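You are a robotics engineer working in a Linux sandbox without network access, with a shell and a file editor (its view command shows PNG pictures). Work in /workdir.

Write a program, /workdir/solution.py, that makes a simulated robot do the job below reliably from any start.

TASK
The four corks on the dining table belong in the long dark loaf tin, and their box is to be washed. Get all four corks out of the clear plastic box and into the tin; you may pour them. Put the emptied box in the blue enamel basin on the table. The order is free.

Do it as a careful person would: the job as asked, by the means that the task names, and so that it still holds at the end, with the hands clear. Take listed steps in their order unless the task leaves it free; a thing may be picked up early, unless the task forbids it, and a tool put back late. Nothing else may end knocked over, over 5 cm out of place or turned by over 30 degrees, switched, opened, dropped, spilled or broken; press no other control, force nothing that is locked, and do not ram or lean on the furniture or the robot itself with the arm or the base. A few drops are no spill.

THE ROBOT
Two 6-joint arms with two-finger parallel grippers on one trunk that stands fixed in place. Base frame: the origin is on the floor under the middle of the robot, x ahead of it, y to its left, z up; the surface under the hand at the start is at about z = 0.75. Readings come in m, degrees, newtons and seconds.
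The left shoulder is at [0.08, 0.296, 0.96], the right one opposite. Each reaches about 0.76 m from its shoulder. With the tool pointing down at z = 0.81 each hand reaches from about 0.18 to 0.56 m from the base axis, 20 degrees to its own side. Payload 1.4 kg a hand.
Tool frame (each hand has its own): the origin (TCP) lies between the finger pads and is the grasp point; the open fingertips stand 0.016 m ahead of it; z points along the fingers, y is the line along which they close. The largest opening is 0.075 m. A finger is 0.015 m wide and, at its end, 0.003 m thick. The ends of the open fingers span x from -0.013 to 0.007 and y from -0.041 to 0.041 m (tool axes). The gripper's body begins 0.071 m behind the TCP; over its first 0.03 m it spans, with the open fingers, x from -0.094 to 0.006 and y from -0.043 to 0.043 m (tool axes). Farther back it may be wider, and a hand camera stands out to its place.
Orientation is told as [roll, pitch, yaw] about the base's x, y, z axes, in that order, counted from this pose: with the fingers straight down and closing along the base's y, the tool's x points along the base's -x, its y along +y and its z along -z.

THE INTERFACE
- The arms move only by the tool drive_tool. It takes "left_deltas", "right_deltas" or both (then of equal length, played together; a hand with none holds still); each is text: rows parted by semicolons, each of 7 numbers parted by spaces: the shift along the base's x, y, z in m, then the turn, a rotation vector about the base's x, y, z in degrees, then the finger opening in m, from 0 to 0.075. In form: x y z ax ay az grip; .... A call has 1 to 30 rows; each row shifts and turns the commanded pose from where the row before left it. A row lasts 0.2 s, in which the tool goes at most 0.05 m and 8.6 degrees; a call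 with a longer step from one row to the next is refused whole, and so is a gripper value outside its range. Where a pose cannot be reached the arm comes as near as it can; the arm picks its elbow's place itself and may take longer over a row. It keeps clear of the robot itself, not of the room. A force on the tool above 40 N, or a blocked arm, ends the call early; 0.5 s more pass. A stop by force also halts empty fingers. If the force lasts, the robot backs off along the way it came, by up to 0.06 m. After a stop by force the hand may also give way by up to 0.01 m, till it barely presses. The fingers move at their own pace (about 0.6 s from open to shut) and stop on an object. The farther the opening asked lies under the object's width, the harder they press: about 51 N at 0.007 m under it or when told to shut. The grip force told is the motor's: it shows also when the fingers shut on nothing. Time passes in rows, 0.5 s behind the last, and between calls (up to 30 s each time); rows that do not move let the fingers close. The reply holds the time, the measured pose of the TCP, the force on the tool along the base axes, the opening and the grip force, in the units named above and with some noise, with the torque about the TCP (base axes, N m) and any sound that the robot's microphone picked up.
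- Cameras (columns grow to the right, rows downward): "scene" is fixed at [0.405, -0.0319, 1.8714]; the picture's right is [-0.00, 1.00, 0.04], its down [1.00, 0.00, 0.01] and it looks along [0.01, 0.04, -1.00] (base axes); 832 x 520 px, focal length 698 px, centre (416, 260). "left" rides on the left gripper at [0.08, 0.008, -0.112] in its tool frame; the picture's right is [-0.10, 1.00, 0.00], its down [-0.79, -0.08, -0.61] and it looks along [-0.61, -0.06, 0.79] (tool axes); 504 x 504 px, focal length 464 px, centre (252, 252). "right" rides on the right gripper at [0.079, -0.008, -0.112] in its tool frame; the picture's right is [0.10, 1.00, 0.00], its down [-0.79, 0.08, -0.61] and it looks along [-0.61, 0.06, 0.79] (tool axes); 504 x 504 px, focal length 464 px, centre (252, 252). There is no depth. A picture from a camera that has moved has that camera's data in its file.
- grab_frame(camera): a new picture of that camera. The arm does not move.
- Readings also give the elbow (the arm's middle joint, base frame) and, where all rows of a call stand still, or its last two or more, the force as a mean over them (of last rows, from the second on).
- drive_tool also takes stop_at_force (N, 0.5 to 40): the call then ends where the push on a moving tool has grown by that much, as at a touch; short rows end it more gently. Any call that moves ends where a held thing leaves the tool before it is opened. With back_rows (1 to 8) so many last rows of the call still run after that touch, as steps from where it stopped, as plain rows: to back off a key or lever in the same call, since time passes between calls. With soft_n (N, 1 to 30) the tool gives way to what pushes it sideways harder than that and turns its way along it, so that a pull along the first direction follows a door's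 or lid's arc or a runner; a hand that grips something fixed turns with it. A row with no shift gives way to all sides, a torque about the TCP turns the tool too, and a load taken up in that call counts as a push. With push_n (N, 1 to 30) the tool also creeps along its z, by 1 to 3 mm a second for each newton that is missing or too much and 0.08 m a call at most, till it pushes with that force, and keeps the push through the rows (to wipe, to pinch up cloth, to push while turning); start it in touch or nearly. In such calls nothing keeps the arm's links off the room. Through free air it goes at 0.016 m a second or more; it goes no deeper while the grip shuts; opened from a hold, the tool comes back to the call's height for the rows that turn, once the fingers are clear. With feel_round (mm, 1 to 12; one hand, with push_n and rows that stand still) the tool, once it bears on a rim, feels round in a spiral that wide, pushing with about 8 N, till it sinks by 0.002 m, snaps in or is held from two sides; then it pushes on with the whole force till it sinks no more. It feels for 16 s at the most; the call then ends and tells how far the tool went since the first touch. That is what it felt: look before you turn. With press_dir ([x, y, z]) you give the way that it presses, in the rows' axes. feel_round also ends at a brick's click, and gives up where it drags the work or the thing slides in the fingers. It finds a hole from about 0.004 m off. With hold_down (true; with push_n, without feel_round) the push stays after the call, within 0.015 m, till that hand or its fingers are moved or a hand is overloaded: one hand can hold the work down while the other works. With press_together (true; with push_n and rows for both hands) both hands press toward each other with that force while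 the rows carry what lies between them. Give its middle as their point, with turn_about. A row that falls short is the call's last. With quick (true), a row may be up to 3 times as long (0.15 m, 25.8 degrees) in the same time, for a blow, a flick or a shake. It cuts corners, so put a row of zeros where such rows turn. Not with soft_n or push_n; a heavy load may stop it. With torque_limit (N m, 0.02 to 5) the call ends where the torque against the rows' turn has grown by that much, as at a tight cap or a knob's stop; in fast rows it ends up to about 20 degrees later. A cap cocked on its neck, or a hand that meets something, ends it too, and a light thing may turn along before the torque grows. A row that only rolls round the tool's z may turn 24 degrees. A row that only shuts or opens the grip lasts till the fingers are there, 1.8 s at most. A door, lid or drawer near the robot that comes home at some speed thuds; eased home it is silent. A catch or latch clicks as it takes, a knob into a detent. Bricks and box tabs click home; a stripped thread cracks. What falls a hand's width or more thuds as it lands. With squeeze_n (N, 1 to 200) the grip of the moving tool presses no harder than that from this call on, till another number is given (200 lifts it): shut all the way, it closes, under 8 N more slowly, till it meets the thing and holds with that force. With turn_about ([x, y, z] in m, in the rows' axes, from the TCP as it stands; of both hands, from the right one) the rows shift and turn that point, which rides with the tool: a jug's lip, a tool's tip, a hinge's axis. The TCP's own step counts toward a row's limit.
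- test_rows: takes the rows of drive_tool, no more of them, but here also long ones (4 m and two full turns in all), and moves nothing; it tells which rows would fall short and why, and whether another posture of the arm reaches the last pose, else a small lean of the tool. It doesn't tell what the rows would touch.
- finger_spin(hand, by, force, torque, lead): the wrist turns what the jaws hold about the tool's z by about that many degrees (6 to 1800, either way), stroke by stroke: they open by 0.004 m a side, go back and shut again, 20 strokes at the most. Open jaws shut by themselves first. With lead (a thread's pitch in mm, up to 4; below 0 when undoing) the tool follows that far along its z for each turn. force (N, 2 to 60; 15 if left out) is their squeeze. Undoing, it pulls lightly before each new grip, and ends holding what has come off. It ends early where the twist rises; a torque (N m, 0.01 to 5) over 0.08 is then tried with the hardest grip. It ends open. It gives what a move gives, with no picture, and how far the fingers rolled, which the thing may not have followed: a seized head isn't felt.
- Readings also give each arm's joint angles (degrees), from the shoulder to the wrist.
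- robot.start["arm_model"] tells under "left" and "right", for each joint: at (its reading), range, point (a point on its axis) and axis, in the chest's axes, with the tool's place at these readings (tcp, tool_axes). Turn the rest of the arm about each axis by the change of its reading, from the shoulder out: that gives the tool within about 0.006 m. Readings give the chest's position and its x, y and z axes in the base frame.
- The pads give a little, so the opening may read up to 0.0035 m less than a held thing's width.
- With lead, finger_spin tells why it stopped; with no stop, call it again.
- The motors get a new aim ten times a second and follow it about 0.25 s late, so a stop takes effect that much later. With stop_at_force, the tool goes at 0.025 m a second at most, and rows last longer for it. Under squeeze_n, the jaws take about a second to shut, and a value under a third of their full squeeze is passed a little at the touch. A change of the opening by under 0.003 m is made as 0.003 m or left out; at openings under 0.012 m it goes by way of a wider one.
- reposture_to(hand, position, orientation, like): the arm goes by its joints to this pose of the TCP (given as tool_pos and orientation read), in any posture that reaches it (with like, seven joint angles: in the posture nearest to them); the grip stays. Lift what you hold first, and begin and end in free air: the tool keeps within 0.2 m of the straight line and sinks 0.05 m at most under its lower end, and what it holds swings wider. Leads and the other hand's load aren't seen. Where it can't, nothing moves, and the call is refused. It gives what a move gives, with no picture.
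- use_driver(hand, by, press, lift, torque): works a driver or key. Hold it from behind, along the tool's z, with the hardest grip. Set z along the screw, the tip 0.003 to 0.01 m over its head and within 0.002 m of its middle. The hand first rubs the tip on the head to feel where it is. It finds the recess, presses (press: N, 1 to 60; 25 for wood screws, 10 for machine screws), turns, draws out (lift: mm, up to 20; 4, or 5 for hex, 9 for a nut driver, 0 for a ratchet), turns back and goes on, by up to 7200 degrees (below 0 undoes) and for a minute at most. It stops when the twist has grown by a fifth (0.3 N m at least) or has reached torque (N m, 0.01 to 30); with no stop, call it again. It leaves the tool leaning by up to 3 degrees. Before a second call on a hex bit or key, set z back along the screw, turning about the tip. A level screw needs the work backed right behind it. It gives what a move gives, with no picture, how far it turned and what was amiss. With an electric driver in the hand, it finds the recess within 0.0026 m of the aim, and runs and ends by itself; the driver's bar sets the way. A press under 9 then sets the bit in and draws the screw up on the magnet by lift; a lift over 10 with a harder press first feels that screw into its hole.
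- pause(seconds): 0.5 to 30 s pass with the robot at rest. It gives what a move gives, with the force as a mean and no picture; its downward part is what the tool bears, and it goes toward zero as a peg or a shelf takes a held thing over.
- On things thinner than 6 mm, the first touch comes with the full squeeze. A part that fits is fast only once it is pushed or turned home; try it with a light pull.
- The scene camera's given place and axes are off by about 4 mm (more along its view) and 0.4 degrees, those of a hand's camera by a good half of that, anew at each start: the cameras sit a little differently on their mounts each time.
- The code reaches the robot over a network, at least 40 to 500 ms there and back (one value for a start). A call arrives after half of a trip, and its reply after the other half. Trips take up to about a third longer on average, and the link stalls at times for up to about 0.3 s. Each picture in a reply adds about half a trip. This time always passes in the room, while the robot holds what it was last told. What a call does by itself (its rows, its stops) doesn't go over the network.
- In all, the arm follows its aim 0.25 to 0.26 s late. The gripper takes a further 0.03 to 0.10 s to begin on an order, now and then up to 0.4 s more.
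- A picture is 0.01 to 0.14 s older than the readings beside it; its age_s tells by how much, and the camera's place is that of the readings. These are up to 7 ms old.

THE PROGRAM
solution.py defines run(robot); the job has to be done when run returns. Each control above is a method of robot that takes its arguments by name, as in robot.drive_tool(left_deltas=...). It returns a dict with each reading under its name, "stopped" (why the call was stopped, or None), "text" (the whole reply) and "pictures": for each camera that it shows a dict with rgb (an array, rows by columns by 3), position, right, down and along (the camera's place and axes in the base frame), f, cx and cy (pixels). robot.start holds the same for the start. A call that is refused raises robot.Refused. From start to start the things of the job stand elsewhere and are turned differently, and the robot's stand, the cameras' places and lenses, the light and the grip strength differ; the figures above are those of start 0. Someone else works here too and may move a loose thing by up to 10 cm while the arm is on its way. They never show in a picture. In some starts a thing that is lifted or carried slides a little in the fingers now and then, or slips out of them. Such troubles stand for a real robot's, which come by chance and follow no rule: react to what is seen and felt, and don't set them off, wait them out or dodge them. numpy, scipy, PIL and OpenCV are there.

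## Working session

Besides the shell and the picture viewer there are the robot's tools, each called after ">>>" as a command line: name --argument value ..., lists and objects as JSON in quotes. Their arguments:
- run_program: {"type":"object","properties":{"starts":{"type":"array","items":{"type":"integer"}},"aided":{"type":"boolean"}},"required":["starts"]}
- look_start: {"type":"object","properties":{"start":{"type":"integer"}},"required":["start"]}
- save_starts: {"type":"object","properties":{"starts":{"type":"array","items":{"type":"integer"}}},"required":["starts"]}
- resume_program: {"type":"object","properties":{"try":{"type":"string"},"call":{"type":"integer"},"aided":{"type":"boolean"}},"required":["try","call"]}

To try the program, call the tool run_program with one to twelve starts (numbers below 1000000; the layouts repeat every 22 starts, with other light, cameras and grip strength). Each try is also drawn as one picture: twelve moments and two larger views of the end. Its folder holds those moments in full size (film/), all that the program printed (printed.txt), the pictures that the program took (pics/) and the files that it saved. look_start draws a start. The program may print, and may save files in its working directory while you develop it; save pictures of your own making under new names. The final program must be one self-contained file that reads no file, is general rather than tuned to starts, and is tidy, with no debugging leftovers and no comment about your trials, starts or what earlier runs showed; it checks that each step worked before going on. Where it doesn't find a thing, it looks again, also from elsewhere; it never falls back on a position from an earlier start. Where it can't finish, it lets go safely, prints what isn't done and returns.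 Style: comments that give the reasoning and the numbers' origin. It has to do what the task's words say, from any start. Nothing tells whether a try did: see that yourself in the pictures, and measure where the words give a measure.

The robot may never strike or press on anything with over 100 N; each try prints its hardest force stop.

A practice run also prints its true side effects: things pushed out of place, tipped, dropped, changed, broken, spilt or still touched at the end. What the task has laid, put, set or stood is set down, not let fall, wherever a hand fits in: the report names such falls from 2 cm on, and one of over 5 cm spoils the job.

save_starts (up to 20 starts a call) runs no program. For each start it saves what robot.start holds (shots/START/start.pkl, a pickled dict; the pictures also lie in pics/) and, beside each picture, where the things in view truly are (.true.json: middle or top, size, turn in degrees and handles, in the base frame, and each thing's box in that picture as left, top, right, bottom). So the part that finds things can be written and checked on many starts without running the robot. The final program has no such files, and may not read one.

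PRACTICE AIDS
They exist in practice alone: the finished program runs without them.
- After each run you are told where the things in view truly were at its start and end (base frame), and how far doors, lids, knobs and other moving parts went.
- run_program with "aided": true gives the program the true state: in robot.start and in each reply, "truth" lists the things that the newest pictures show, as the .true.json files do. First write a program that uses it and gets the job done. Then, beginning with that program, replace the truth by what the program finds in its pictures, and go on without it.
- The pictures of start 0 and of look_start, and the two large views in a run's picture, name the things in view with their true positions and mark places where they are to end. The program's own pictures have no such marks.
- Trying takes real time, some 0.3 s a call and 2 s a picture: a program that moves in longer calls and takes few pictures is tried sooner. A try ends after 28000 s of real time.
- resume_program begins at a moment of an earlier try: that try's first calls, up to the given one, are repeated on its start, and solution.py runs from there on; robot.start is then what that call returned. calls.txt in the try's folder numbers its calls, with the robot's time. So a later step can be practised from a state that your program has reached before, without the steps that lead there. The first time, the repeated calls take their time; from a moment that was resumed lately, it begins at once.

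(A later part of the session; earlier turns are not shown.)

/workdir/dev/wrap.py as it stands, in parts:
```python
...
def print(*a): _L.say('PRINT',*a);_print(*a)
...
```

>>> run_program --starts '[110000,110001,110002,110003,110004,110005,110006,110007,110008,110009,110010]'

```text
start 110000: the program ran to its end; ended at 132 s after 62 calls; force stops 0; side effects: none; picture: runs/038_start110000/film.png
truly, at the start (base frame, m): cork middle [0.5, 0.06, 0.768], turned 90.0 degrees; loaf tin middle [0.476, -0.185, 0.785], turned 49.0 degrees; cork middle [0.5, 0.12, 0.768], turned 90.0 degrees; cork middle [0.44, 0.06, 0.768], turned 90.0 degrees; cork middle [0.44, 0.12, 0.768], turned 90.0 degrees; food box middle [0.47, 0.09, 0.785], turned 90.0 degrees; enamel basin middle [0.49, 0.35, 0.786], turned 90.0 degrees; napkin middle [0.41, -0.5, 0.752], its own corners [[0.486, -0.577, 0.751], [0.487, -0.57, 0.752], [0.481, -0.572, 0.753], [0.48, -0.573, 0.754]], 26% lying open; fork middle [0.55, -0.48, 0.752], turned 90.0 degrees
truly, at the end (base frame, m): cork middle [0.458, -0.202, 0.768], turned -12.0 degrees; loaf tin middle [0.476, -0.185, 0.785], turned 49.0 degrees; cork middle [0.516, -0.105, 0.768], turned -83.0 degrees; cork middle [0.434, -0.267, 0.768], turned -32.0 degrees; cork middle [0.449, -0.234, 0.768], turned -167.0 degrees; food box middle [0.497, 0.352, 0.809], turned 92.0 degrees; enamel basin middle [0.491, 0.35, 0.786], turned 90.0 degrees; napkin middle [0.41, -0.5, 0.752], its own corners [[0.486, -0.577, 0.751], [0.487, -0.57, 0.752], [0.481, -0.572, 0.753], [0.48, -0.573, 0.754]], 26% lying open; fork middle [0.55, -0.48, 0.752], turned 90.0 degrees
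Done: the corks are in the tin and the box is in the basin.

start 110001: the program ran to its end; ended at 132 s after 55 calls; force stops 0; side effects: none; picture: runs/038_start110001/film.png
truly, at the start (base frame, m): cork middle [0.55, -0.04, 0.768], turned 90.0 degrees; loaf tin middle [0.444, -0.312, 0.785], turned 9.0 degrees; cork middle [0.55, 0.02, 0.768], turned 90.0 degrees; cork middle [0.49, -0.04, 0.768], turned 90.0 degrees; cork middle [0.49, 0.02, 0.768], turned 90.0 degrees; food box middle [0.52, -0.01, 0.785], turned 90.0 degrees; enamel basin middle [0.54, 0.25, 0.786], turned 90.0 degrees
truly, at the end (base frame, m): cork middle [0.355, -0.349, 0.768], turned -161.0 degrees; loaf tin middle [0.444, -0.312, 0.785], turned 9.0 degrees; cork middle [0.464, -0.335, 0.768], turned -94.0 degrees; cork middle [0.436, -0.279, 0.768], turned 98.0 degrees; cork middle [0.415, -0.337, 0.768], turned 53.0 degrees; food box middle [0.535, 0.249, 0.809], turned 92.0 degrees; enamel basin middle [0.54, 0.25, 0.786], turned 90.0 degrees; napkin middle [0.46, -0.6, 0.752], its own corners [[0.536, -0.677, 0.751], [0.537, -0.67, 0.752], [0.531, -0.672, 0.753], [0.53, -0.673, 0.754]], 26% lying open
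Setback: the hand has not come to its place at the box's wall.
Done: the corks are in the tin and the box is in the basin.

start 110002: the program ran to its end; ended at 115 s after 46 calls; force stops 0; side effects: none; picture: runs/038_start110002/film.png
truly, at the start (base frame, m): cork middle [0.5, 0.01, 0.768], turned 90.0 degrees; loaf tin middle [0.383, -0.192, 0.785], turned -161.0 degrees; cork middle [0.5, 0.07, 0.768], turned 90.0 degrees; cork middle [0.44, 0.01, 0.768], turned 90.0 degrees; cork middle [0.44, 0.07, 0.768], turned 90.0 degrees; food box middle [0.47, 0.04, 0.785], turned 90.0 degrees; enamel basin middle [0.49, 0.3, 0.786], turned 90.0 degrees
truly, at the end (base frame, m): cork middle [0.326, -0.189, 0.768], turned 55.0 degrees; loaf tin middle [0.383, -0.192, 0.785], turned -161.0 degrees; cork middle [0.382, -0.166, 0.768], turned 159.0 degrees; cork middle [0.46, -0.136, 0.768], turned 45.0 degrees; cork middle [0.298, -0.212, 0.768], turned 19.0 degrees; food box middle [0.488, 0.303, 0.809], turned 90.0 degrees; enamel basin middle [0.49, 0.3, 0.786], turned 90.0 degrees; napkin middle [0.41, -0.55, 0.752], its own corners [[0.486, -0.627, 0.751], [0.487, -0.62, 0.752], [0.481, -0.622, 0.753], [0.48, -0.623, 0.754]], 26% lying open; fork middle [0.55, -0.53, 0.752], turned 90.0 degrees
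Done: the corks are in the tin and the box is in the basin.

start 110003: the program ran to its end; ended at 102 s after 46 calls; force stops 0; side effects: none; picture: runs/038_start110003/film.png
truly, at the start (base frame, m): cork middle [0.5, 0.01, 0.768], turned 90.0 degrees; loaf tin middle [0.432, -0.296, 0.785], turned 91.0 degrees; cork middle [0.5, 0.07, 0.768], turned 90.0 degrees; cork middle [0.44, 0.01, 0.768], turned 90.0 degrees; cork middle [0.44, 0.07, 0.768], turned 90.0 degrees; food box middle [0.47, 0.04, 0.785], turned 90.0 degrees; enamel basin middle [0.49, 0.3, 0.786], turned 90.0 degrees
truly, at the end (base frame, m): cork middle [0.461, -0.245, 0.768], turned -91.0 degrees; loaf tin middle [0.432, -0.296, 0.785], turned 91.0 degrees; cork middle [0.423, -0.281, 0.768], turned -42.0 degrees; cork middle [0.413, -0.323, 0.768], turned -9.0 degrees; cork middle [0.459, -0.385, 0.768], turned 142.0 degrees; food box middle [0.492, 0.304, 0.809], turned 87.0 degrees; enamel basin middle [0.49, 0.3, 0.786], turned 90.0 degrees; napkin middle [0.41, -0.55, 0.752], its own corners [[0.486, -0.627, 0.751], [0.487, -0.62, 0.752], [0.481, -0.622, 0.753], [0.48, -0.623, 0.754]], 26% lying open; fork middle [0.55, -0.53, 0.752], turned 90.0 degrees
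Done: the corks are in the tin and the box is in the basin.

start 110004: the program ran to its end; ended at 104 s after 46 calls; force stops 0; side effects: none; picture: runs/038_start110004/film.png
truly, at the start (base frame, m): cork middle [0.55, -0.04, 0.768], turned 90.0 degrees; loaf tin middle [0.46, -0.306, 0.785], turned -111.0 degrees; cork middle [0.55, 0.02, 0.768], turned 90.0 degrees; cork middle [0.49, -0.04, 0.768], turned 90.0 degrees; cork middle [0.49, 0.02, 0.768], turned 90.0 degrees; food box middle [0.52, -0.01, 0.785], turned 90.0 degrees; enamel basin middle [0.54, 0.25, 0.786], turned 90.0 degrees
truly, at the end (base frame, m): cork middle [0.466, -0.212, 0.768], turned 27.0 degrees; loaf tin middle [0.46, -0.306, 0.785], turned -111.0 degrees; cork middle [0.443, -0.261, 0.768], turned -174.0 degrees; cork middle [0.511, -0.259, 0.768], turned -13.0 degrees; cork middle [0.435, -0.292, 0.768], turned 168.0 degrees; food box middle [0.538, 0.252, 0.809], turned 90.0 degrees; enamel basin middle [0.54, 0.25, 0.786], turned 90.0 degrees; napkin middle [0.46, -0.6, 0.752], its own corners [[0.536, -0.677, 0.751], [0.537, -0.67, 0.752], [0.532, -0.672, 0.753], [0.53, -0.673, 0.754]], 26% lying open
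Done: the corks are in the tin and the box is in the basin.

start 110005: the program ran to its end; ended at 107 s after 46 calls; force stops 0; side effects: none; picture: runs/038_start110005/film.png
truly, at the start (base frame, m): cork middle [0.5, 0.01, 0.768], turned 90.0 degrees; loaf tin middle [0.362, -0.2, 0.785], turned 38.0 degrees; cork middle [0.5, 0.07, 0.768], turned 90.0 degrees; cork middle [0.44, 0.01, 0.768], turned 90.0 degrees; cork middle [0.44, 0.07, 0.768], turned 90.0 degrees; food box middle [0.47, 0.04, 0.785], turned 90.0 degrees; enamel basin middle [0.49, 0.3, 0.786], turned 90.0 degrees
truly, at the end (base frame, m): cork middle [0.386, -0.159, 0.768], turned 7.0 degrees; loaf tin middle [0.362, -0.2, 0.785], turned 38.0 degrees; cork middle [0.416, -0.123, 0.768], turned -26.0 degrees; cork middle [0.378, -0.21, 0.768], turned -47.0 degrees; cork middle [0.306, -0.263, 0.768], turned 146.0 degrees; food box middle [0.487, 0.301, 0.809], turned 96.0 degrees; enamel basin middle [0.49, 0.3, 0.786], turned 90.0 degrees; napkin middle [0.41, -0.55, 0.752], its own corners [[0.486, -0.627, 0.751], [0.487, -0.62, 0.752], [0.482, -0.622, 0.753], [0.48, -0.623, 0.754]], 26% lying open; fork middle [0.55, -0.53, 0.752], turned 90.0 degrees
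Done: the corks are in the tin and the box is in the basin.

start 110006: the program ran to its end; ended at 102 s after 48 calls; force stops 0; side effects: none; picture: runs/038_start110006/film.png
truly, at the start (base frame, m): cork middle [0.45, 0.01, 0.768], turned 90.0 degrees; loaf tin middle [0.424, -0.242, 0.785], turned -122.0 degrees; cork middle [0.45, 0.07, 0.768], turned 90.0 degrees; cork middle [0.39, 0.01, 0.768], turned 90.0 degrees; cork middle [0.39, 0.07, 0.768], turned 90.0 degrees; food box middle [0.42, 0.04, 0.785], turned 90.0 degrees; enamel basin middle [0.44, 0.3, 0.786], turned 90.0 degrees; pepper shaker middle [0.6, -0.21, 0.792], turned 90.0 degrees
truly, at the end (base frame, m): cork middle [0.394, -0.246, 0.768], turned -34.0 degrees; loaf tin middle [0.424, -0.242, 0.785], turned -122.0 degrees; cork middle [0.443, -0.26, 0.768], turned -100.0 degrees; cork middle [0.349, -0.3, 0.768], turned 139.0 degrees; cork middle [0.386, -0.327, 0.768], turned -120.0 degrees; food box middle [0.444, 0.294, 0.809], turned 94.0 degrees; enamel basin middle [0.44, 0.3, 0.786], turned 90.0 degrees; napkin middle [0.36, -0.55, 0.752], its own corners [[0.436, -0.627, 0.751], [0.437, -0.62, 0.752], [0.432, -0.622, 0.753], [0.43, -0.623, 0.754]], 26% lying open; fork middle [0.5, -0.53, 0.752], turned 90.0 degrees
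Done: the corks are in the tin and the box is in the basin.

start 110007: the program ran to its end; ended at 106 s after 46 calls; force stops 0; side effects: none; picture: runs/038_start110007/film.png
truly, at the start (base frame, m): cork middle [0.55, 0.06, 0.768], turned 90.0 degrees; loaf tin middle [0.46, -0.287, 0.785], turned 177.0 degrees; cork middle [0.55, 0.12, 0.768], turned 90.0 degrees; cork middle [0.49, 0.06, 0.768], turned 90.0 degrees; cork middle [0.49, 0.12, 0.768], turned 90.0 degrees; food box middle [0.52, 0.09, 0.785], turned 90.0 degrees; enamel basin middle [0.54, 0.35, 0.786], turned 90.0 degrees
truly, at the end (base frame, m): cork middle [0.541, -0.261, 0.768], turned -90.0 degrees; loaf tin middle [0.46, -0.287, 0.785], turned 177.0 degrees; cork middle [0.425, -0.261, 0.768], turned -88.0 degrees; cork middle [0.468, -0.26, 0.768], turned 162.0 degrees; cork middle [0.472, -0.315, 0.768], turned -150.0 degrees; food box middle [0.547, 0.35, 0.809], turned 88.0 degrees; enamel basin middle [0.54, 0.348, 0.786], turned 92.0 degrees; napkin middle [0.46, -0.5, 0.752], its own corners [[0.536, -0.577, 0.751], [0.537, -0.57, 0.752], [0.532, -0.572, 0.753], [0.53, -0.573, 0.754]], 26% lying open
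Done: the corks are in the tin and the box is in the basin.

start 110008: the program ran to its end; ended at 105 s after 46 calls; force stops 0; side effects: none; picture: runs/038_start110008/film.png
truly, at the start (base frame, m): cork middle [0.5, -0.04, 0.768], turned 90.0 degrees; loaf tin middle [0.409, -0.361, 0.785], turned -60.0 degrees; cork middle [0.5, 0.02, 0.768], turned 90.0 degrees; cork middle [0.44, -0.04, 0.768], turned 90.0 degrees; cork middle [0.44, 0.02, 0.768], turned 90.0 degrees; food box middle [0.47, -0.01, 0.785], turned 90.0 degrees; enamel basin middle [0.49, 0.25, 0.786], turned 90.0 degrees; pepper shaker middle [0.65, -0.26, 0.792], turned 90.0 degrees
truly, at the end (base frame, m): cork middle [0.391, -0.268, 0.768], turned 152.0 degrees; loaf tin middle [0.409, -0.361, 0.785], turned -60.0 degrees; cork middle [0.452, -0.389, 0.768], turned -170.0 degrees; cork middle [0.369, -0.35, 0.768], turned -72.0 degrees; cork middle [0.414, -0.317, 0.768], turned -97.0 degrees; food box middle [0.49, 0.244, 0.809], turned 88.0 degrees; enamel basin middle [0.49, 0.25, 0.786], turned 90.0 degrees; napkin middle [0.41, -0.6, 0.752], its own corners [[0.486, -0.677, 0.751], [0.487, -0.67, 0.752], [0.482, -0.672, 0.753], [0.48, -0.673, 0.754]], 26% lying open; fork middle [0.55, -0.58, 0.752], turned 90.0 degrees
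Done: the corks are in the tin and the box is in the basin.

start 110009: the program ran to its end; ended at 104 s after 48 calls; force stops 0; side effects: none; picture: runs/038_start110009/film.png
truly, at the start (base frame, m): cork middle [0.45, 0.01, 0.768], turned 90.0 degrees; loaf tin middle [0.413, -0.2, 0.785], turned 52.0 degrees; cork middle [0.45, 0.07, 0.768], turned 90.0 degrees; cork middle [0.39, 0.01, 0.768], turned 90.0 degrees; cork middle [0.39, 0.07, 0.768], turned 90.0 degrees; food box middle [0.42, 0.04, 0.785], turned 90.0 degrees; enamel basin middle [0.44, 0.3, 0.786], turned 90.0 degrees; pepper shaker middle [0.6, -0.21, 0.792], turned 90.0 degrees; salt shaker middle [0.6, -0.27, 0.792], turned 90.0 degrees
truly, at the end (base frame, m): cork middle [0.363, -0.221, 0.768], turned 155.0 degrees; loaf tin middle [0.413, -0.2, 0.785], turned 52.0 degrees; cork middle [0.342, -0.248, 0.768], turned -113.0 degrees; cork middle [0.395, -0.265, 0.768], turned -159.0 degrees; cork middle [0.368, -0.274, 0.768], turned -36.0 degrees; food box middle [0.443, 0.295, 0.809], turned 93.0 degrees; enamel basin middle [0.441, 0.298, 0.786], turned 91.0 degrees; napkin middle [0.36, -0.55, 0.752], its own corners [[0.436, -0.627, 0.751], [0.437, -0.62, 0.752], [0.431, -0.622, 0.753], [0.43, -0.623, 0.754]], 26% lying open; fork middle [0.5, -0.53, 0.752], turned 90.0 degrees
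Done: the corks are in the tin and the box is in the basin.

start 110010: the program ran to its end; ended at 114 s after 48 calls; force stops 0; side effects: none; picture: runs/038_start110010/film.png
truly, at the start (base frame, m): cork middle [0.5, 0.06, 0.768], turned 90.0 degrees; loaf tin middle [0.363, -0.153, 0.785], turned -122.0 degrees; cork middle [0.5, 0.12, 0.768], turned 90.0 degrees; cork middle [0.44, 0.06, 0.768], turned 90.0 degrees; cork middle [0.44, 0.12, 0.768], turned 90.0 degrees; food box middle [0.47, 0.09, 0.785], turned 90.0 degrees; enamel basin middle [0.49, 0.35, 0.786], turned 90.0 degrees
truly, at the end (base frame, m): cork middle [0.349, -0.117, 0.768], turned -79.0 degrees; loaf tin middle [0.362, -0.152, 0.785], turned -122.0 degrees; cork middle [0.372, -0.199, 0.768], turned 146.0 degrees; cork middle [0.298, -0.201, 0.768], turned 159.0 degrees; cork middle [0.339, -0.244, 0.768], turned 40.0 degrees; food box middle [0.495, 0.347, 0.809], turned 104.0 degrees; enamel basin middle [0.49, 0.35, 0.786], turned 90.0 degrees; napkin middle [0.41, -0.5, 0.752], its own corners [[0.486, -0.577, 0.751], [0.487, -0.57, 0.752], [0.481, -0.572, 0.753], [0.48, -0.573, 0.754]], 26% lying open; fork middle [0.55, -0.48, 0.752], turned 90.0 degrees
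Done: the corks are in the tin and the box is in the basin.
```

>>> run_program --starts '[110011,110012,110013,110014,110015,110016,110017,110018,110019,110020,110021]'

```text
start 110011: the program ran to its end; ended at 108 s after 48 calls; force stops 0; side effects: none; picture: runs/039_start110011/film.png
truly, at the start (base frame, m): cork middle [0.45, 0.01, 0.768], turned 90.0 degrees; loaf tin middle [0.442, -0.18, 0.785], turned 100.0 degrees; cork middle [0.45, 0.07, 0.768], turned 90.0 degrees; cork middle [0.39, 0.01, 0.768], turned 90.0 degrees; cork middle [0.39, 0.07, 0.768], turned 90.0 degrees; food box middle [0.42, 0.04, 0.785], turned 90.0 degrees; enamel basin middle [0.44, 0.3, 0.786], turned 90.0 degrees; pepper shaker middle [0.6, -0.21, 0.792], turned 90.0 degrees; salt shaker middle [0.6, -0.27, 0.792], turned 90.0 degrees
truly, at the end (base frame, m): cork middle [0.432, -0.241, 0.768], turned 55.0 degrees; loaf tin middle [0.442, -0.18, 0.785], turned 100.0 degrees; cork middle [0.486, -0.263, 0.768], turned -109.0 degrees; cork middle [0.471, -0.175, 0.768], turned 42.0 degrees; cork middle [0.442, -0.269, 0.768], turned 12.0 degrees; food box middle [0.441, 0.293, 0.809], turned 109.0 degrees; enamel basin middle [0.44, 0.3, 0.786], turned 90.0 degrees; napkin middle [0.36, -0.55, 0.752], its own corners [[0.436, -0.627, 0.751], [0.437, -0.62, 0.752], [0.432, -0.622, 0.753], [0.43, -0.623, 0.754]], 26% lying open; fork middle [0.5, -0.53, 0.752], turned 90.0 degrees
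Done: the corks are in the tin and the box is in the basin.

start 110012: the program ran to its end; ended at 116 s after 48 calls; force stops 0; side effects: none; picture: runs/039_start110012/film.png
truly, at the start (base frame, m): cork middle [0.45, 0.06, 0.768], turned 90.0 degrees; loaf tin middle [0.316, -0.163, 0.785], turned 128.0 degrees; cork middle [0.45, 0.12, 0.768], turned 90.0 degrees; cork middle [0.39, 0.06, 0.768], turned 90.0 degrees; cork middle [0.39, 0.12, 0.768], turned 90.0 degrees; food box middle [0.42, 0.09, 0.785], turned 90.0 degrees; enamel basin middle [0.44, 0.35, 0.786], turned 90.0 degrees; pepper shaker middle [0.6, -0.16, 0.792], turned 90.0 degrees; salt shaker middle [0.6, -0.22, 0.792], turned 90.0 degrees
truly, at the end (base frame, m): cork middle [0.316, -0.2, 0.768], turned 100.0 degrees; loaf tin middle [0.316, -0.163, 0.785], turned 128.0 degrees; cork middle [0.379, -0.225, 0.768], turned -23.0 degrees; cork middle [0.352, -0.245, 0.768], turned 103.0 degrees; cork middle [0.344, -0.214, 0.768], turned 40.0 degrees; food box middle [0.448, 0.356, 0.809], turned 89.0 degrees; enamel basin middle [0.44, 0.35, 0.786], turned 90.0 degrees; napkin middle [0.36, -0.5, 0.752], its own corners [[0.436, -0.577, 0.751], [0.437, -0.57, 0.752], [0.432, -0.572, 0.753], [0.43, -0.573, 0.754]], 26% lying open; fork middle [0.5, -0.48, 0.752], turned 90.0 degrees
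Done: the corks are in the tin and the box is in the basin.

start 110013: the program ran to its end; ended at 121 s after 48 calls; force stops 0; side effects: none; picture: runs/039_start110013/film.png
truly, at the start (base frame, m): cork middle [0.5, 0.06, 0.768], turned 90.0 degrees; loaf tin middle [0.393, -0.139, 0.785], turned -96.0 degrees; cork middle [0.5, 0.12, 0.768], turned 90.0 degrees; cork middle [0.44, 0.06, 0.768], turned 90.0 degrees; cork middle [0.44, 0.12, 0.768], turned 90.0 degrees; food box middle [0.47, 0.09, 0.785], turned 90.0 degrees; enamel basin middle [0.49, 0.35, 0.786], turned 90.0 degrees
truly, at the end (base frame, m): cork middle [0.379, -0.197, 0.768], turned 9.0 degrees; loaf tin middle [0.393, -0.139, 0.785], turned -96.0 degrees; cork middle [0.405, -0.135, 0.768], turned -23.0 degrees; cork middle [0.412, -0.231, 0.768], turned -97.0 degrees; cork middle [0.408, -0.179, 0.768], turned 59.0 degrees; food box middle [0.496, 0.349, 0.809], turned 108.0 degrees; enamel basin middle [0.49, 0.35, 0.786], turned 90.0 degrees; napkin middle [0.41, -0.5, 0.752], its own corners [[0.486, -0.577, 0.751], [0.487, -0.57, 0.752], [0.482, -0.572, 0.753], [0.48, -0.573, 0.754]], 26% lying open; fork middle [0.55, -0.48, 0.752], turned 90.0 degrees
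Done: the corks are in the tin and the box is in the basin.

start 110014: the program ran to its end; ended at 121 s after 46 calls; force stops 0; side effects: none; picture: runs/039_start110014/film.png
truly, at the start (base frame, m): cork middle [0.55, 0.01, 0.768], turned 90.0 degrees; loaf tin middle [0.426, -0.284, 0.785], turned -13.0 degrees; cork middle [0.55, 0.07, 0.768], turned 90.0 degrees; cork middle [0.49, 0.01, 0.768], turned 90.0 degrees; cork middle [0.49, 0.07, 0.768], turned 90.0 degrees; food box middle [0.52, 0.04, 0.785], turned 90.0 degrees; enamel basin middle [0.54, 0.3, 0.786], turned 90.0 degrees
truly, at the end (base frame, m): cork middle [0.396, -0.297, 0.768], turned -53.0 degrees; loaf tin middle [0.426, -0.284, 0.785], turned -13.0 degrees; cork middle [0.411, -0.246, 0.768], turned -1.0 degrees; cork middle [0.368, -0.291, 0.768], turned 53.0 degrees; cork middle [0.422, -0.311, 0.768], turned 27.0 degrees; food box middle [0.538, 0.295, 0.809], turned 89.0 degrees; enamel basin middle [0.54, 0.3, 0.786], turned 90.0 degrees; napkin middle [0.46, -0.55, 0.752], its own corners [[0.536, -0.627, 0.751], [0.537, -0.62, 0.752], [0.531, -0.622, 0.753], [0.53, -0.623, 0.754]], 26% lying open
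Done: the corks are in the tin and the box is in the basin.

start 110015: the program ran to its end; ended at 105 s after 48 calls; force stops 0; side effects: none; picture: runs/039_start110015/film.png
truly, at the start (base frame, m): cork middle [0.45, 0.06, 0.768], turned 90.0 degrees; loaf tin middle [0.382, -0.221, 0.785], turned 62.0 degrees; cork middle [0.45, 0.12, 0.768], turned 90.0 degrees; cork middle [0.39, 0.06, 0.768], turned 90.0 degrees; cork middle [0.39, 0.12, 0.768], turned 90.0 degrees; food box middle [0.42, 0.09, 0.785], turned 90.0 degrees; enamel basin middle [0.44, 0.35, 0.786], turned 90.0 degrees; pepper shaker middle [0.6, -0.16, 0.792], turned 90.0 degrees; salt shaker middle [0.6, -0.22, 0.792], turned 90.0 degrees
truly, at the end (base frame, m): cork middle [0.383, -0.28, 0.768], turned 49.0 degrees; loaf tin middle [0.382, -0.221, 0.785], turned 62.0 degrees; cork middle [0.334, -0.301, 0.768], turned -88.0 degrees; cork middle [0.365, -0.312, 0.768], turned 3.0 degrees; cork middle [0.405, -0.225, 0.768], turned -121.0 degrees; food box middle [0.441, 0.346, 0.809], turned 91.0 degrees; enamel basin middle [0.44, 0.35, 0.786], turned 90.0 degrees; napkin middle [0.36, -0.5, 0.752], its own corners [[0.436, -0.577, 0.751], [0.437, -0.57, 0.752], [0.431, -0.572, 0.753], [0.43, -0.573, 0.754]], 26% lying open; fork middle [0.5, -0.48, 0.752], turned 90.0 degrees
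Done: the corks are in the tin and the box is in the basin.

start 110016: the program ran to its end; ended at 117 s after 46 calls; force stops 0; side effects: none; picture: runs/039_start110016/film.png
truly, at the start (base frame, m): cork middle [0.5, -0.04, 0.768], turned 90.0 degrees; loaf tin middle [0.431, -0.301, 0.785], turned 105.0 degrees; cork middle [0.5, 0.02, 0.768], turned 90.0 degrees; cork middle [0.44, -0.04, 0.768], turned 90.0 degrees; cork middle [0.44, 0.02, 0.768], turned 90.0 degrees; food box middle [0.47, -0.01, 0.785], turned 90.0 degrees; enamel basin middle [0.49, 0.25, 0.786], turned 90.0 degrees
truly, at the end (base frame, m): cork middle [0.442, -0.215, 0.768], turned 9.0 degrees; loaf tin middle [0.431, -0.301, 0.785], turned 105.0 degrees; cork middle [0.457, -0.291, 0.768], turned 44.0 degrees; cork middle [0.406, -0.221, 0.768], turned 61.0 degrees; cork middle [0.442, -0.258, 0.768], turned -127.0 degrees; food box middle [0.492, 0.238, 0.808], turned 102.0 degrees; enamel basin middle [0.49, 0.25, 0.786], turned 90.0 degrees; napkin middle [0.41, -0.6, 0.752], its own corners [[0.486, -0.677, 0.751], [0.487, -0.67, 0.752], [0.481, -0.672, 0.753], [0.48, -0.673, 0.754]], 26% lying open; fork middle [0.55, -0.58, 0.752], turned 90.0 degrees
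Done: the corks are in the tin and the box is in the basin.

start 110017: the program ran to its end; ended at 109 s after 49 calls; force stops 0; side effects: none; picture: runs/039_start110017/film.png
truly, at the start (base frame, m): cork middle [0.45, 0.01, 0.768], turned 90.0 degrees; loaf tin middle [0.399, -0.194, 0.785], turned -133.0 degrees; cork middle [0.45, 0.07, 0.768], turned 90.0 degrees; cork middle [0.39, 0.01, 0.768], turned 90.0 degrees; cork middle [0.39, 0.07, 0.768], turned 90.0 degrees; food box middle [0.42, 0.04, 0.785], turned 90.0 degrees; enamel basin middle [0.44, 0.3, 0.786], turned 90.0 degrees; pepper shaker middle [0.6, -0.21, 0.792], turned 90.0 degrees; salt shaker middle [0.6, -0.27, 0.792], turned 90.0 degrees
truly, at the end (base frame, m): cork middle [0.331, -0.224, 0.768], turned -179.0 degrees; loaf tin middle [0.399, -0.194, 0.785], turned -133.0 degrees; cork middle [0.417, -0.128, 0.768], turned -67.0 degrees; cork middle [0.389, -0.211, 0.768], turned -125.0 degrees; cork middle [0.411, -0.231, 0.768], turned -41.0 degrees; food box middle [0.444, 0.301, 0.809], turned 104.0 degrees; enamel basin middle [0.44, 0.3, 0.786], turned 90.0 degrees; napkin middle [0.36, -0.55, 0.752], its own corners [[0.436, -0.627, 0.751], [0.437, -0.62, 0.752], [0.431, -0.622, 0.753], [0.43, -0.623, 0.754]], 26% lying open; fork middle [0.5, -0.53, 0.752], turned 90.0 degrees
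Done: the corks are in the tin and the box is in the basin.

start 110018: the program ran to its end; ended at 113 s after 52 calls; force stops 0; side effects: none; picture: runs/039_start110018/film.png
truly, at the start (base frame, m): cork middle [0.5, 0.06, 0.768], turned 90.0 degrees; loaf tin middle [0.437, -0.102, 0.785], turned 1.0 degrees; cork middle [0.5, 0.12, 0.768], turned 90.0 degrees; cork middle [0.44, 0.06, 0.768], turned 90.0 degrees; cork middle [0.44, 0.12, 0.768], turned 90.0 degrees; food box middle [0.47, 0.09, 0.785], turned 90.0 degrees; enamel basin middle [0.49, 0.35, 0.786], turned 90.0 degrees
truly, at the end (base frame, m): cork middle [0.466, -0.124, 0.768], turned -82.0 degrees; loaf tin middle [0.437, -0.102, 0.785], turned 1.0 degrees; cork middle [0.453, -0.089, 0.768], turned -135.0 degrees; cork middle [0.516, -0.092, 0.768], turned 128.0 degrees; cork middle [0.349, -0.1, 0.768], turned 164.0 degrees; food box middle [0.49, 0.357, 0.809], turned 115.0 degrees; enamel basin middle [0.49, 0.35, 0.786], turned 90.0 degrees; napkin middle [0.41, -0.5, 0.752], its own corners [[0.486, -0.577, 0.751], [0.487, -0.57, 0.752], [0.482, -0.572, 0.753], [0.48, -0.573, 0.754]], 26% lying open; fork middle [0.55, -0.48, 0.752], turned 90.0 degrees
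Done: the corks are in the tin and the box is in the basin.

start 110019: the program ran to its end; ended at 112 s after 46 calls; force stops 0; side effects: none; picture: runs/039_start110019/film.png
truly, at the start (base frame, m): cork middle [0.5, -0.04, 0.768], turned 90.0 degrees; loaf tin middle [0.48, -0.324, 0.785], turned -86.0 degrees; cork middle [0.5, 0.02, 0.768], turned 90.0 degrees; cork middle [0.44, -0.04, 0.768], turned 90.0 degrees; cork middle [0.44, 0.02, 0.768], turned 90.0 degrees; food box middle [0.47, -0.01, 0.785], turned 90.0 degrees; enamel basin middle [0.49, 0.25, 0.786], turned 90.0 degrees; pepper shaker middle [0.65, -0.26, 0.792], turned 90.0 degrees
truly, at the end (base frame, m): cork middle [0.457, -0.332, 0.768], turned -71.0 degrees; loaf tin middle [0.48, -0.324, 0.785], turned -86.0 degrees; cork middle [0.504, -0.416, 0.768], turned 141.0 degrees; cork middle [0.514, -0.376, 0.768], turned -80.0 degrees; cork middle [0.479, -0.382, 0.768], turned -41.0 degrees; food box middle [0.495, 0.242, 0.809], turned 92.0 degrees; enamel basin middle [0.49, 0.25, 0.786], turned 90.0 degrees; napkin middle [0.41, -0.6, 0.752], its own corners [[0.486, -0.677, 0.751], [0.487, -0.67, 0.752], [0.482, -0.672, 0.753], [0.48, -0.673, 0.754]], 26% lying open; fork middle [0.55, -0.58, 0.752], turned 90.0 degrees
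Done: the corks are in the tin and the box is in the basin.

start 110020: the program ran to its end; ended at 102 s after 46 calls; force stops 0; side effects: none; picture: runs/039_start110020/film.png
truly, at the start (base frame, m): cork middle [0.5, 0.01, 0.768], turned 90.0 degrees; loaf tin middle [0.399, -0.183, 0.785], turned 91.0 degrees; cork middle [0.5, 0.07, 0.768], turned 90.0 degrees; cork middle [0.44, 0.01, 0.768], turned 90.0 degrees; cork middle [0.44, 0.07, 0.768], turned 90.0 degrees; food box middle [0.47, 0.04, 0.785], turned 90.0 degrees; enamel basin middle [0.49, 0.3, 0.786], turned 90.0 degrees
truly, at the end (base frame, m): cork middle [0.376, -0.136, 0.768], turned -6.0 degrees; loaf tin middle [0.399, -0.183, 0.785], turned 91.0 degrees; cork middle [0.423, -0.179, 0.768], turned -72.0 degrees; cork middle [0.387, -0.098, 0.768], turned -63.0 degrees; cork middle [0.376, -0.166, 0.768], turned -13.0 degrees; food box middle [0.495, 0.294, 0.809], turned 104.0 degrees; enamel basin middle [0.49, 0.299, 0.786], turned 91.0 degrees; napkin middle [0.41, -0.55, 0.752], its own corners [[0.486, -0.627, 0.751], [0.487, -0.62, 0.752], [0.482, -0.622, 0.753], [0.48, -0.623, 0.754]], 26% lying open; fork middle [0.55, -0.53, 0.752], turned 90.0 degrees
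Done: the corks are in the tin and the box is in the basin.

start 110021: the program ran to its end; ended at 133 s after 55 calls; force stops 0; side effects: none; picture: runs/039_start110021/film.png
truly, at the start (base frame, m): cork middle [0.55, 0.01, 0.768], turned 90.0 degrees; loaf tin middle [0.452, -0.246, 0.785], turned 156.0 degrees; cork middle [0.55, 0.07, 0.768], turned 90.0 degrees; cork middle [0.49, 0.01, 0.768], turned 90.0 degrees; cork middle [0.49, 0.07, 0.768], turned 90.0 degrees; food box middle [0.52, 0.04, 0.785], turned 90.0 degrees; enamel basin middle [0.54, 0.3, 0.786], turned 90.0 degrees
truly, at the end (base frame, m): cork middle [0.488, -0.27, 0.768], turned -163.0 degrees; loaf tin middle [0.452, -0.246, 0.785], turned 156.0 degrees; cork middle [0.381, -0.195, 0.768], turned -60.0 degrees; cork middle [0.52, -0.283, 0.768], turned 67.0 degrees; cork middle [0.523, -0.315, 0.768], turned 133.0 degrees; food box middle [0.538, 0.299, 0.809], turned 111.0 degrees; enamel basin middle [0.54, 0.3, 0.786], turned 90.0 degrees; napkin middle [0.46, -0.55, 0.752], its own corners [[0.536, -0.627, 0.751], [0.537, -0.62, 0.752], [0.532, -0.622, 0.753], [0.53, -0.623, 0.754]], 26% lying open
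Done: the corks are in the tin and the box is in the basin.
```

```bash
cd /workdir && md5sum solution.py dev/final_e.py runs/039_start110021/solution.py && python - <<'E'
import numpy as np
D={
0:((0.476,-0.185,49),[(0.458,-0.202),(0.516,-0.105),(0.434,-0.267),(0.449,-0.234)],(0.497,0.352),(0.491,0.35)),
1:((0.444,-0.312,9),[(0.355,-0.349),(0.464,-0.335),(0.436,-0.279),(0.415,-0.337)],(0.535,0.249),(0.54,0.25)),
2:((0.383,-0.192,-161),[(0.326,-0.189),(0.382,-0.166),(0.46,-0.136),(0.298,-0.212)],(0.488,0.303),(0.49,0.3)),
3:((0.432,-0.296,91),[(0.461,-0.245),(0.423,-0.281),(0.413,-0.323),(0.459,-0.385)],(0.492,0.304),(0.49,0.3)),
4:((0.46,-0.306,-111),[(0.466,-0.212),(0.443,-0.261),(0.511,-0.259),(0.435,-0.292)],(0.538,0.252),(0.54,0.25)),
5:((0.362,-0.2,38),[(0.386,-0.159),(0.416,-0.123),(0.378,-0.21),(0.306,-0.263)],(0.487,0.301),(0.49,0.3)),
6:((0.424,-0.242,-122),[(0.394,-0.246),(0.443,-0.26),(0.349,-0.3),(0.386,-0.327)],(0.444,0.294),(0.44,0.3)),
7:((0.46,-0.287,177),[(0.541,-0.261),(0.425,-0.261),(0.468,-0.26),(0.472,-0.315)],(0.547,0.35),(0.54,0.348)),
8:((0.409,-0.361,-60),[(0.391,-0.268),(0.452,-0.389),(0.369,-0.35),(0.414,-0.317)],(0.49,0.244),(0.49,0.25)),
9:((0.413,-0.2,52),[(0.363,-0.221),(0.342,-0.248),(0.395,-0.265),(0.368,-0.274)],(0.443,0.295),(0.441,0.298)),
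10:((0.362,-0.152,-122),[(0.349,-0.117),(0.372,-0.199),(0.298,-0.201),(0.339,-0.244)],(0.495,0.347),(0.49,0.35)),
11:((0.442,-0.18,100),[(0.432,-0.241),(0.486,-0.263),(0.471,-0.175),(0.442,-0.269)],(0.441,0.293),(0.44,0.3)),
12:((0.316,-0.163,128),[(0.316,-0.2),(0.379,-0.225),(0.352,-0.245),(0.344,-0.214)],(0.448,0.356),(0.44,0.35)),
13:((0.393,-0.139,-96),[(0.379,-0.197),(0.405,-0.135),(0.412,-0.231),(0.408,-0.179)],(0.496,0.349),(0.49,0.35)),
14:((0.426,-0.284,-13),[(0.396,-0.297),(0.411,-0.246),(0.368,-0.291),(0.422,-0.311)],(0.538,0.295),(0.54,0.3)),
15:((0.382,-0.221,62),[(0.383,-0.28),(0.334,-0.301),(0.365,-0.312),(0.405,-0.225)],(0.441,0.346),(0.44,0.35)),
16:((0.431,-0.301,105),[(0.442,-0.215),(0.457,-0.291),(0.406,-0.221),(0.442,-0.258)],(0.492,0.238),(0.49,0.25)),
17:((0.399,-0.194,-133),[(0.331,-0.224),(0.417,-0.128),(0.389,-0.211),(0.411,-0.231)],(0.444,0.301),(0.44,0.3)),
18:((0.437,-0.102,1),[(0.466,-0.124),(0.453,-0.089),(0.516,-0.092),(0.349,-0.1)],(0.49,0.357),(0.49,0.35)),
19:((0.48,-0.324,-86),[(0.457,-0.332),(0.504,-0.416),(0.514,-0.376),(0.479,-0.382)],(0.495,0.242),(0.49,0.25)),
20:((0.399,-0.183,91),[(0.376,-0.136),(0.423,-0.179),(0.387,-0.098),(0.376,-0.166)],(0.495,0.294),(0.49,0.299)),
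21:((0.452,-0.246,156),[(0.488,-0.27),(0.381,-0.195),(0.52,-0.283),(0.523,-0.315)],(0.538,0.299),(0.54,0.3)),
}
ok=0;w=np.zeros(3)
for s,((x,y,a),c,b,ba) in D.items():
    a=np.radians(a);R=np.array([[np.cos(a),-np.sin(a)],[np.sin(a),np.cos(a)]])
    l=np.abs((np.array(c)-[x,y])@R).max(0);o=np.hypot(b[0]-ba[0],b[1]-ba[1])
    ok+=(l<[0.115,0.055]).all() and o<0.02;w=np.maximum(w,[*l,o])
print(ok,'of',len(D),'worst along/across/box offset',w.round(3))
E
for r in 038_start110000 039_start110021 039_start110018; do echo $r; awk '{printf "%s%s ", int($2), ($4=="grab_frame"?"P":"")}' runs/$r/calls.txt; echo; done
```

```text
612c3041583b28630ae83e739bc2d81a  solution.py
612c3041583b28630ae83e739bc2d81a  dev/final_e.py
612c3041583b28630ae83e739bc2d81a  runs/039_start110021/solution.py
22 of 22 worst along/across/box offset [0.094 0.034 0.012]
038_start110000
2 7 7P 16 17 18 18P 21 21P 22 23 24 27 29 29P 33 33P 40 42 45 51 51P 54 54P 56 57 59 61 68 69 69P 75 76 76P 78 79P 80 81 82 84 89 89P 91 92 94 96 100 100P 104 104P 108 108P 112 112P 116 116P 120 121P 125 127 127P 132 
039_start110021
4 9 10P 19 20 21 22P 24 24P 26 27 29 31 34 35P 39 39P 46 48 52 57 57P 60 61P 64 65 67 69 76 78 78P 82 82P 87 87P 92 92P 98 104 106 106P 108 109P 110 112 113 116 119 119P 121 123 124 127 132 132P 
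039_start110018
4 7 7P 16 17 19 19P 21 21P 23 24 25 28 31 31P 35 35P 42 44 47 53 53P 56 56P 59 60 62 65 71 73 73P 80 81 81P 83 86 87 87P 89 89P 91 92 94 96 100 100P 103 104 105 108 112 113P 
```

View /workdir/runs/038_start110000/film.png

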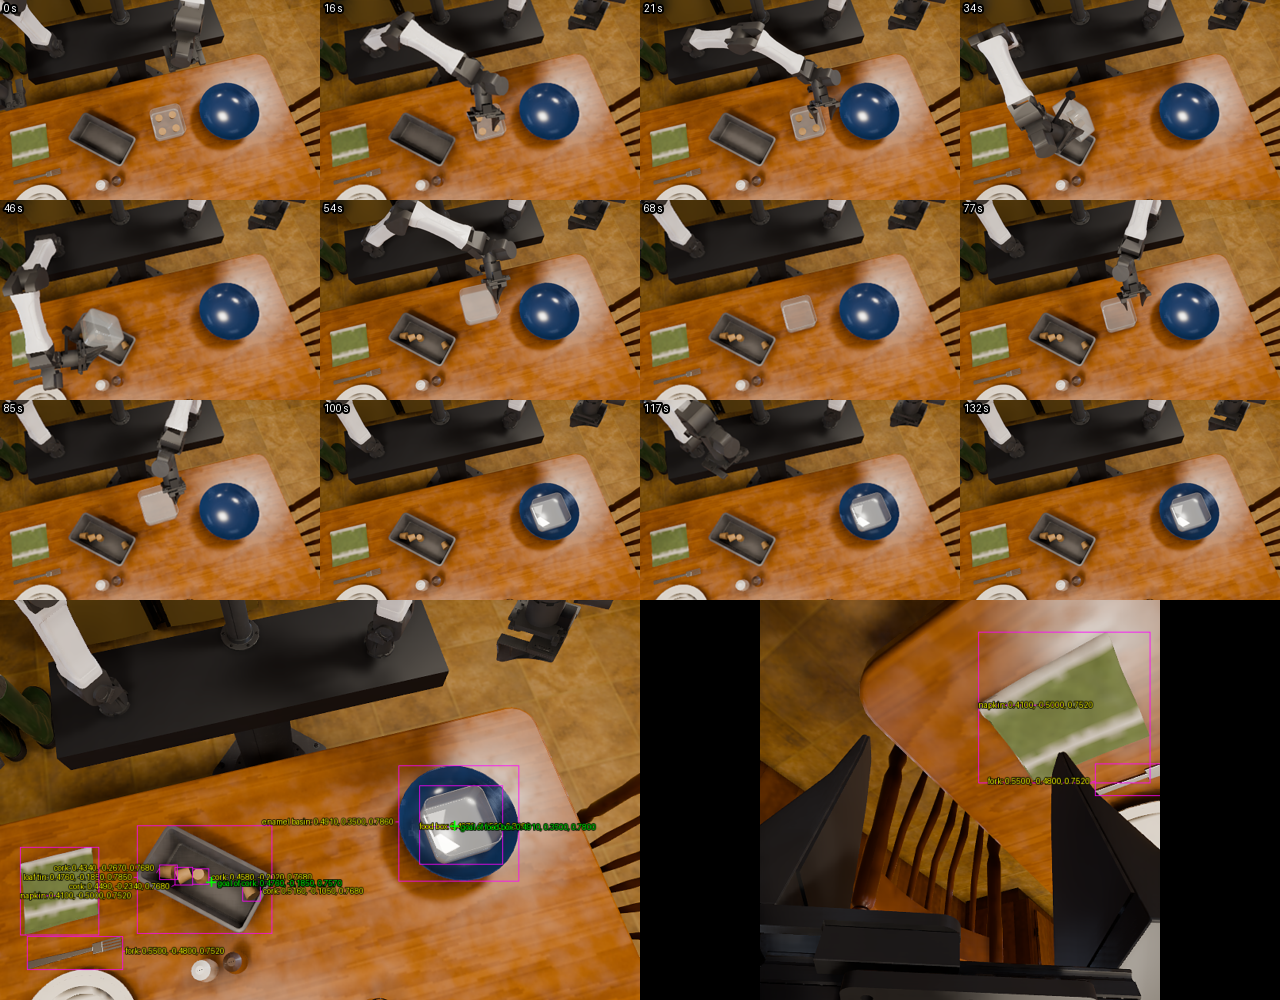

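View /workdir/runs/039_start110021/film.png

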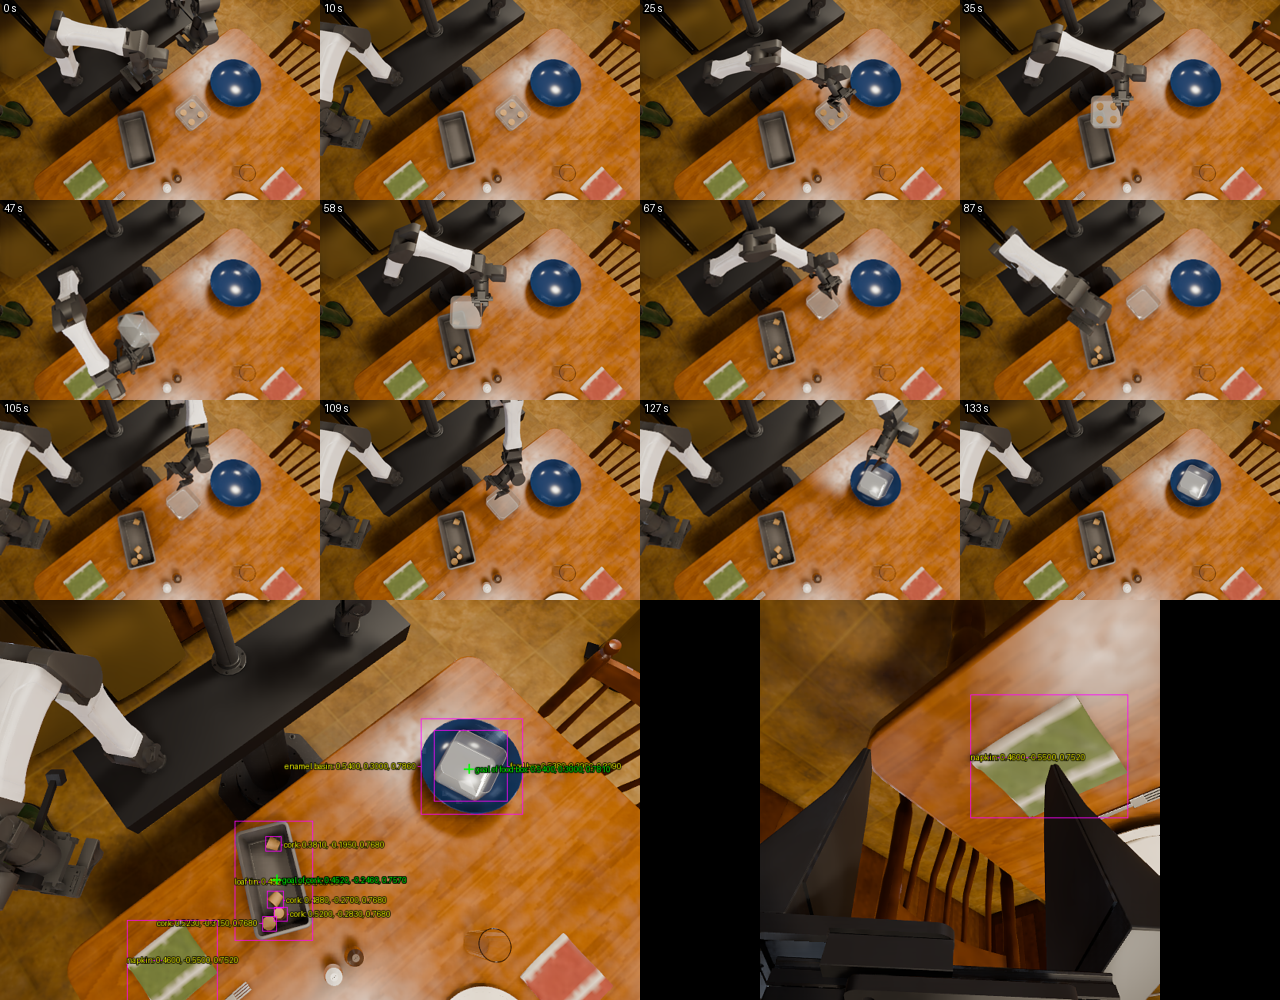

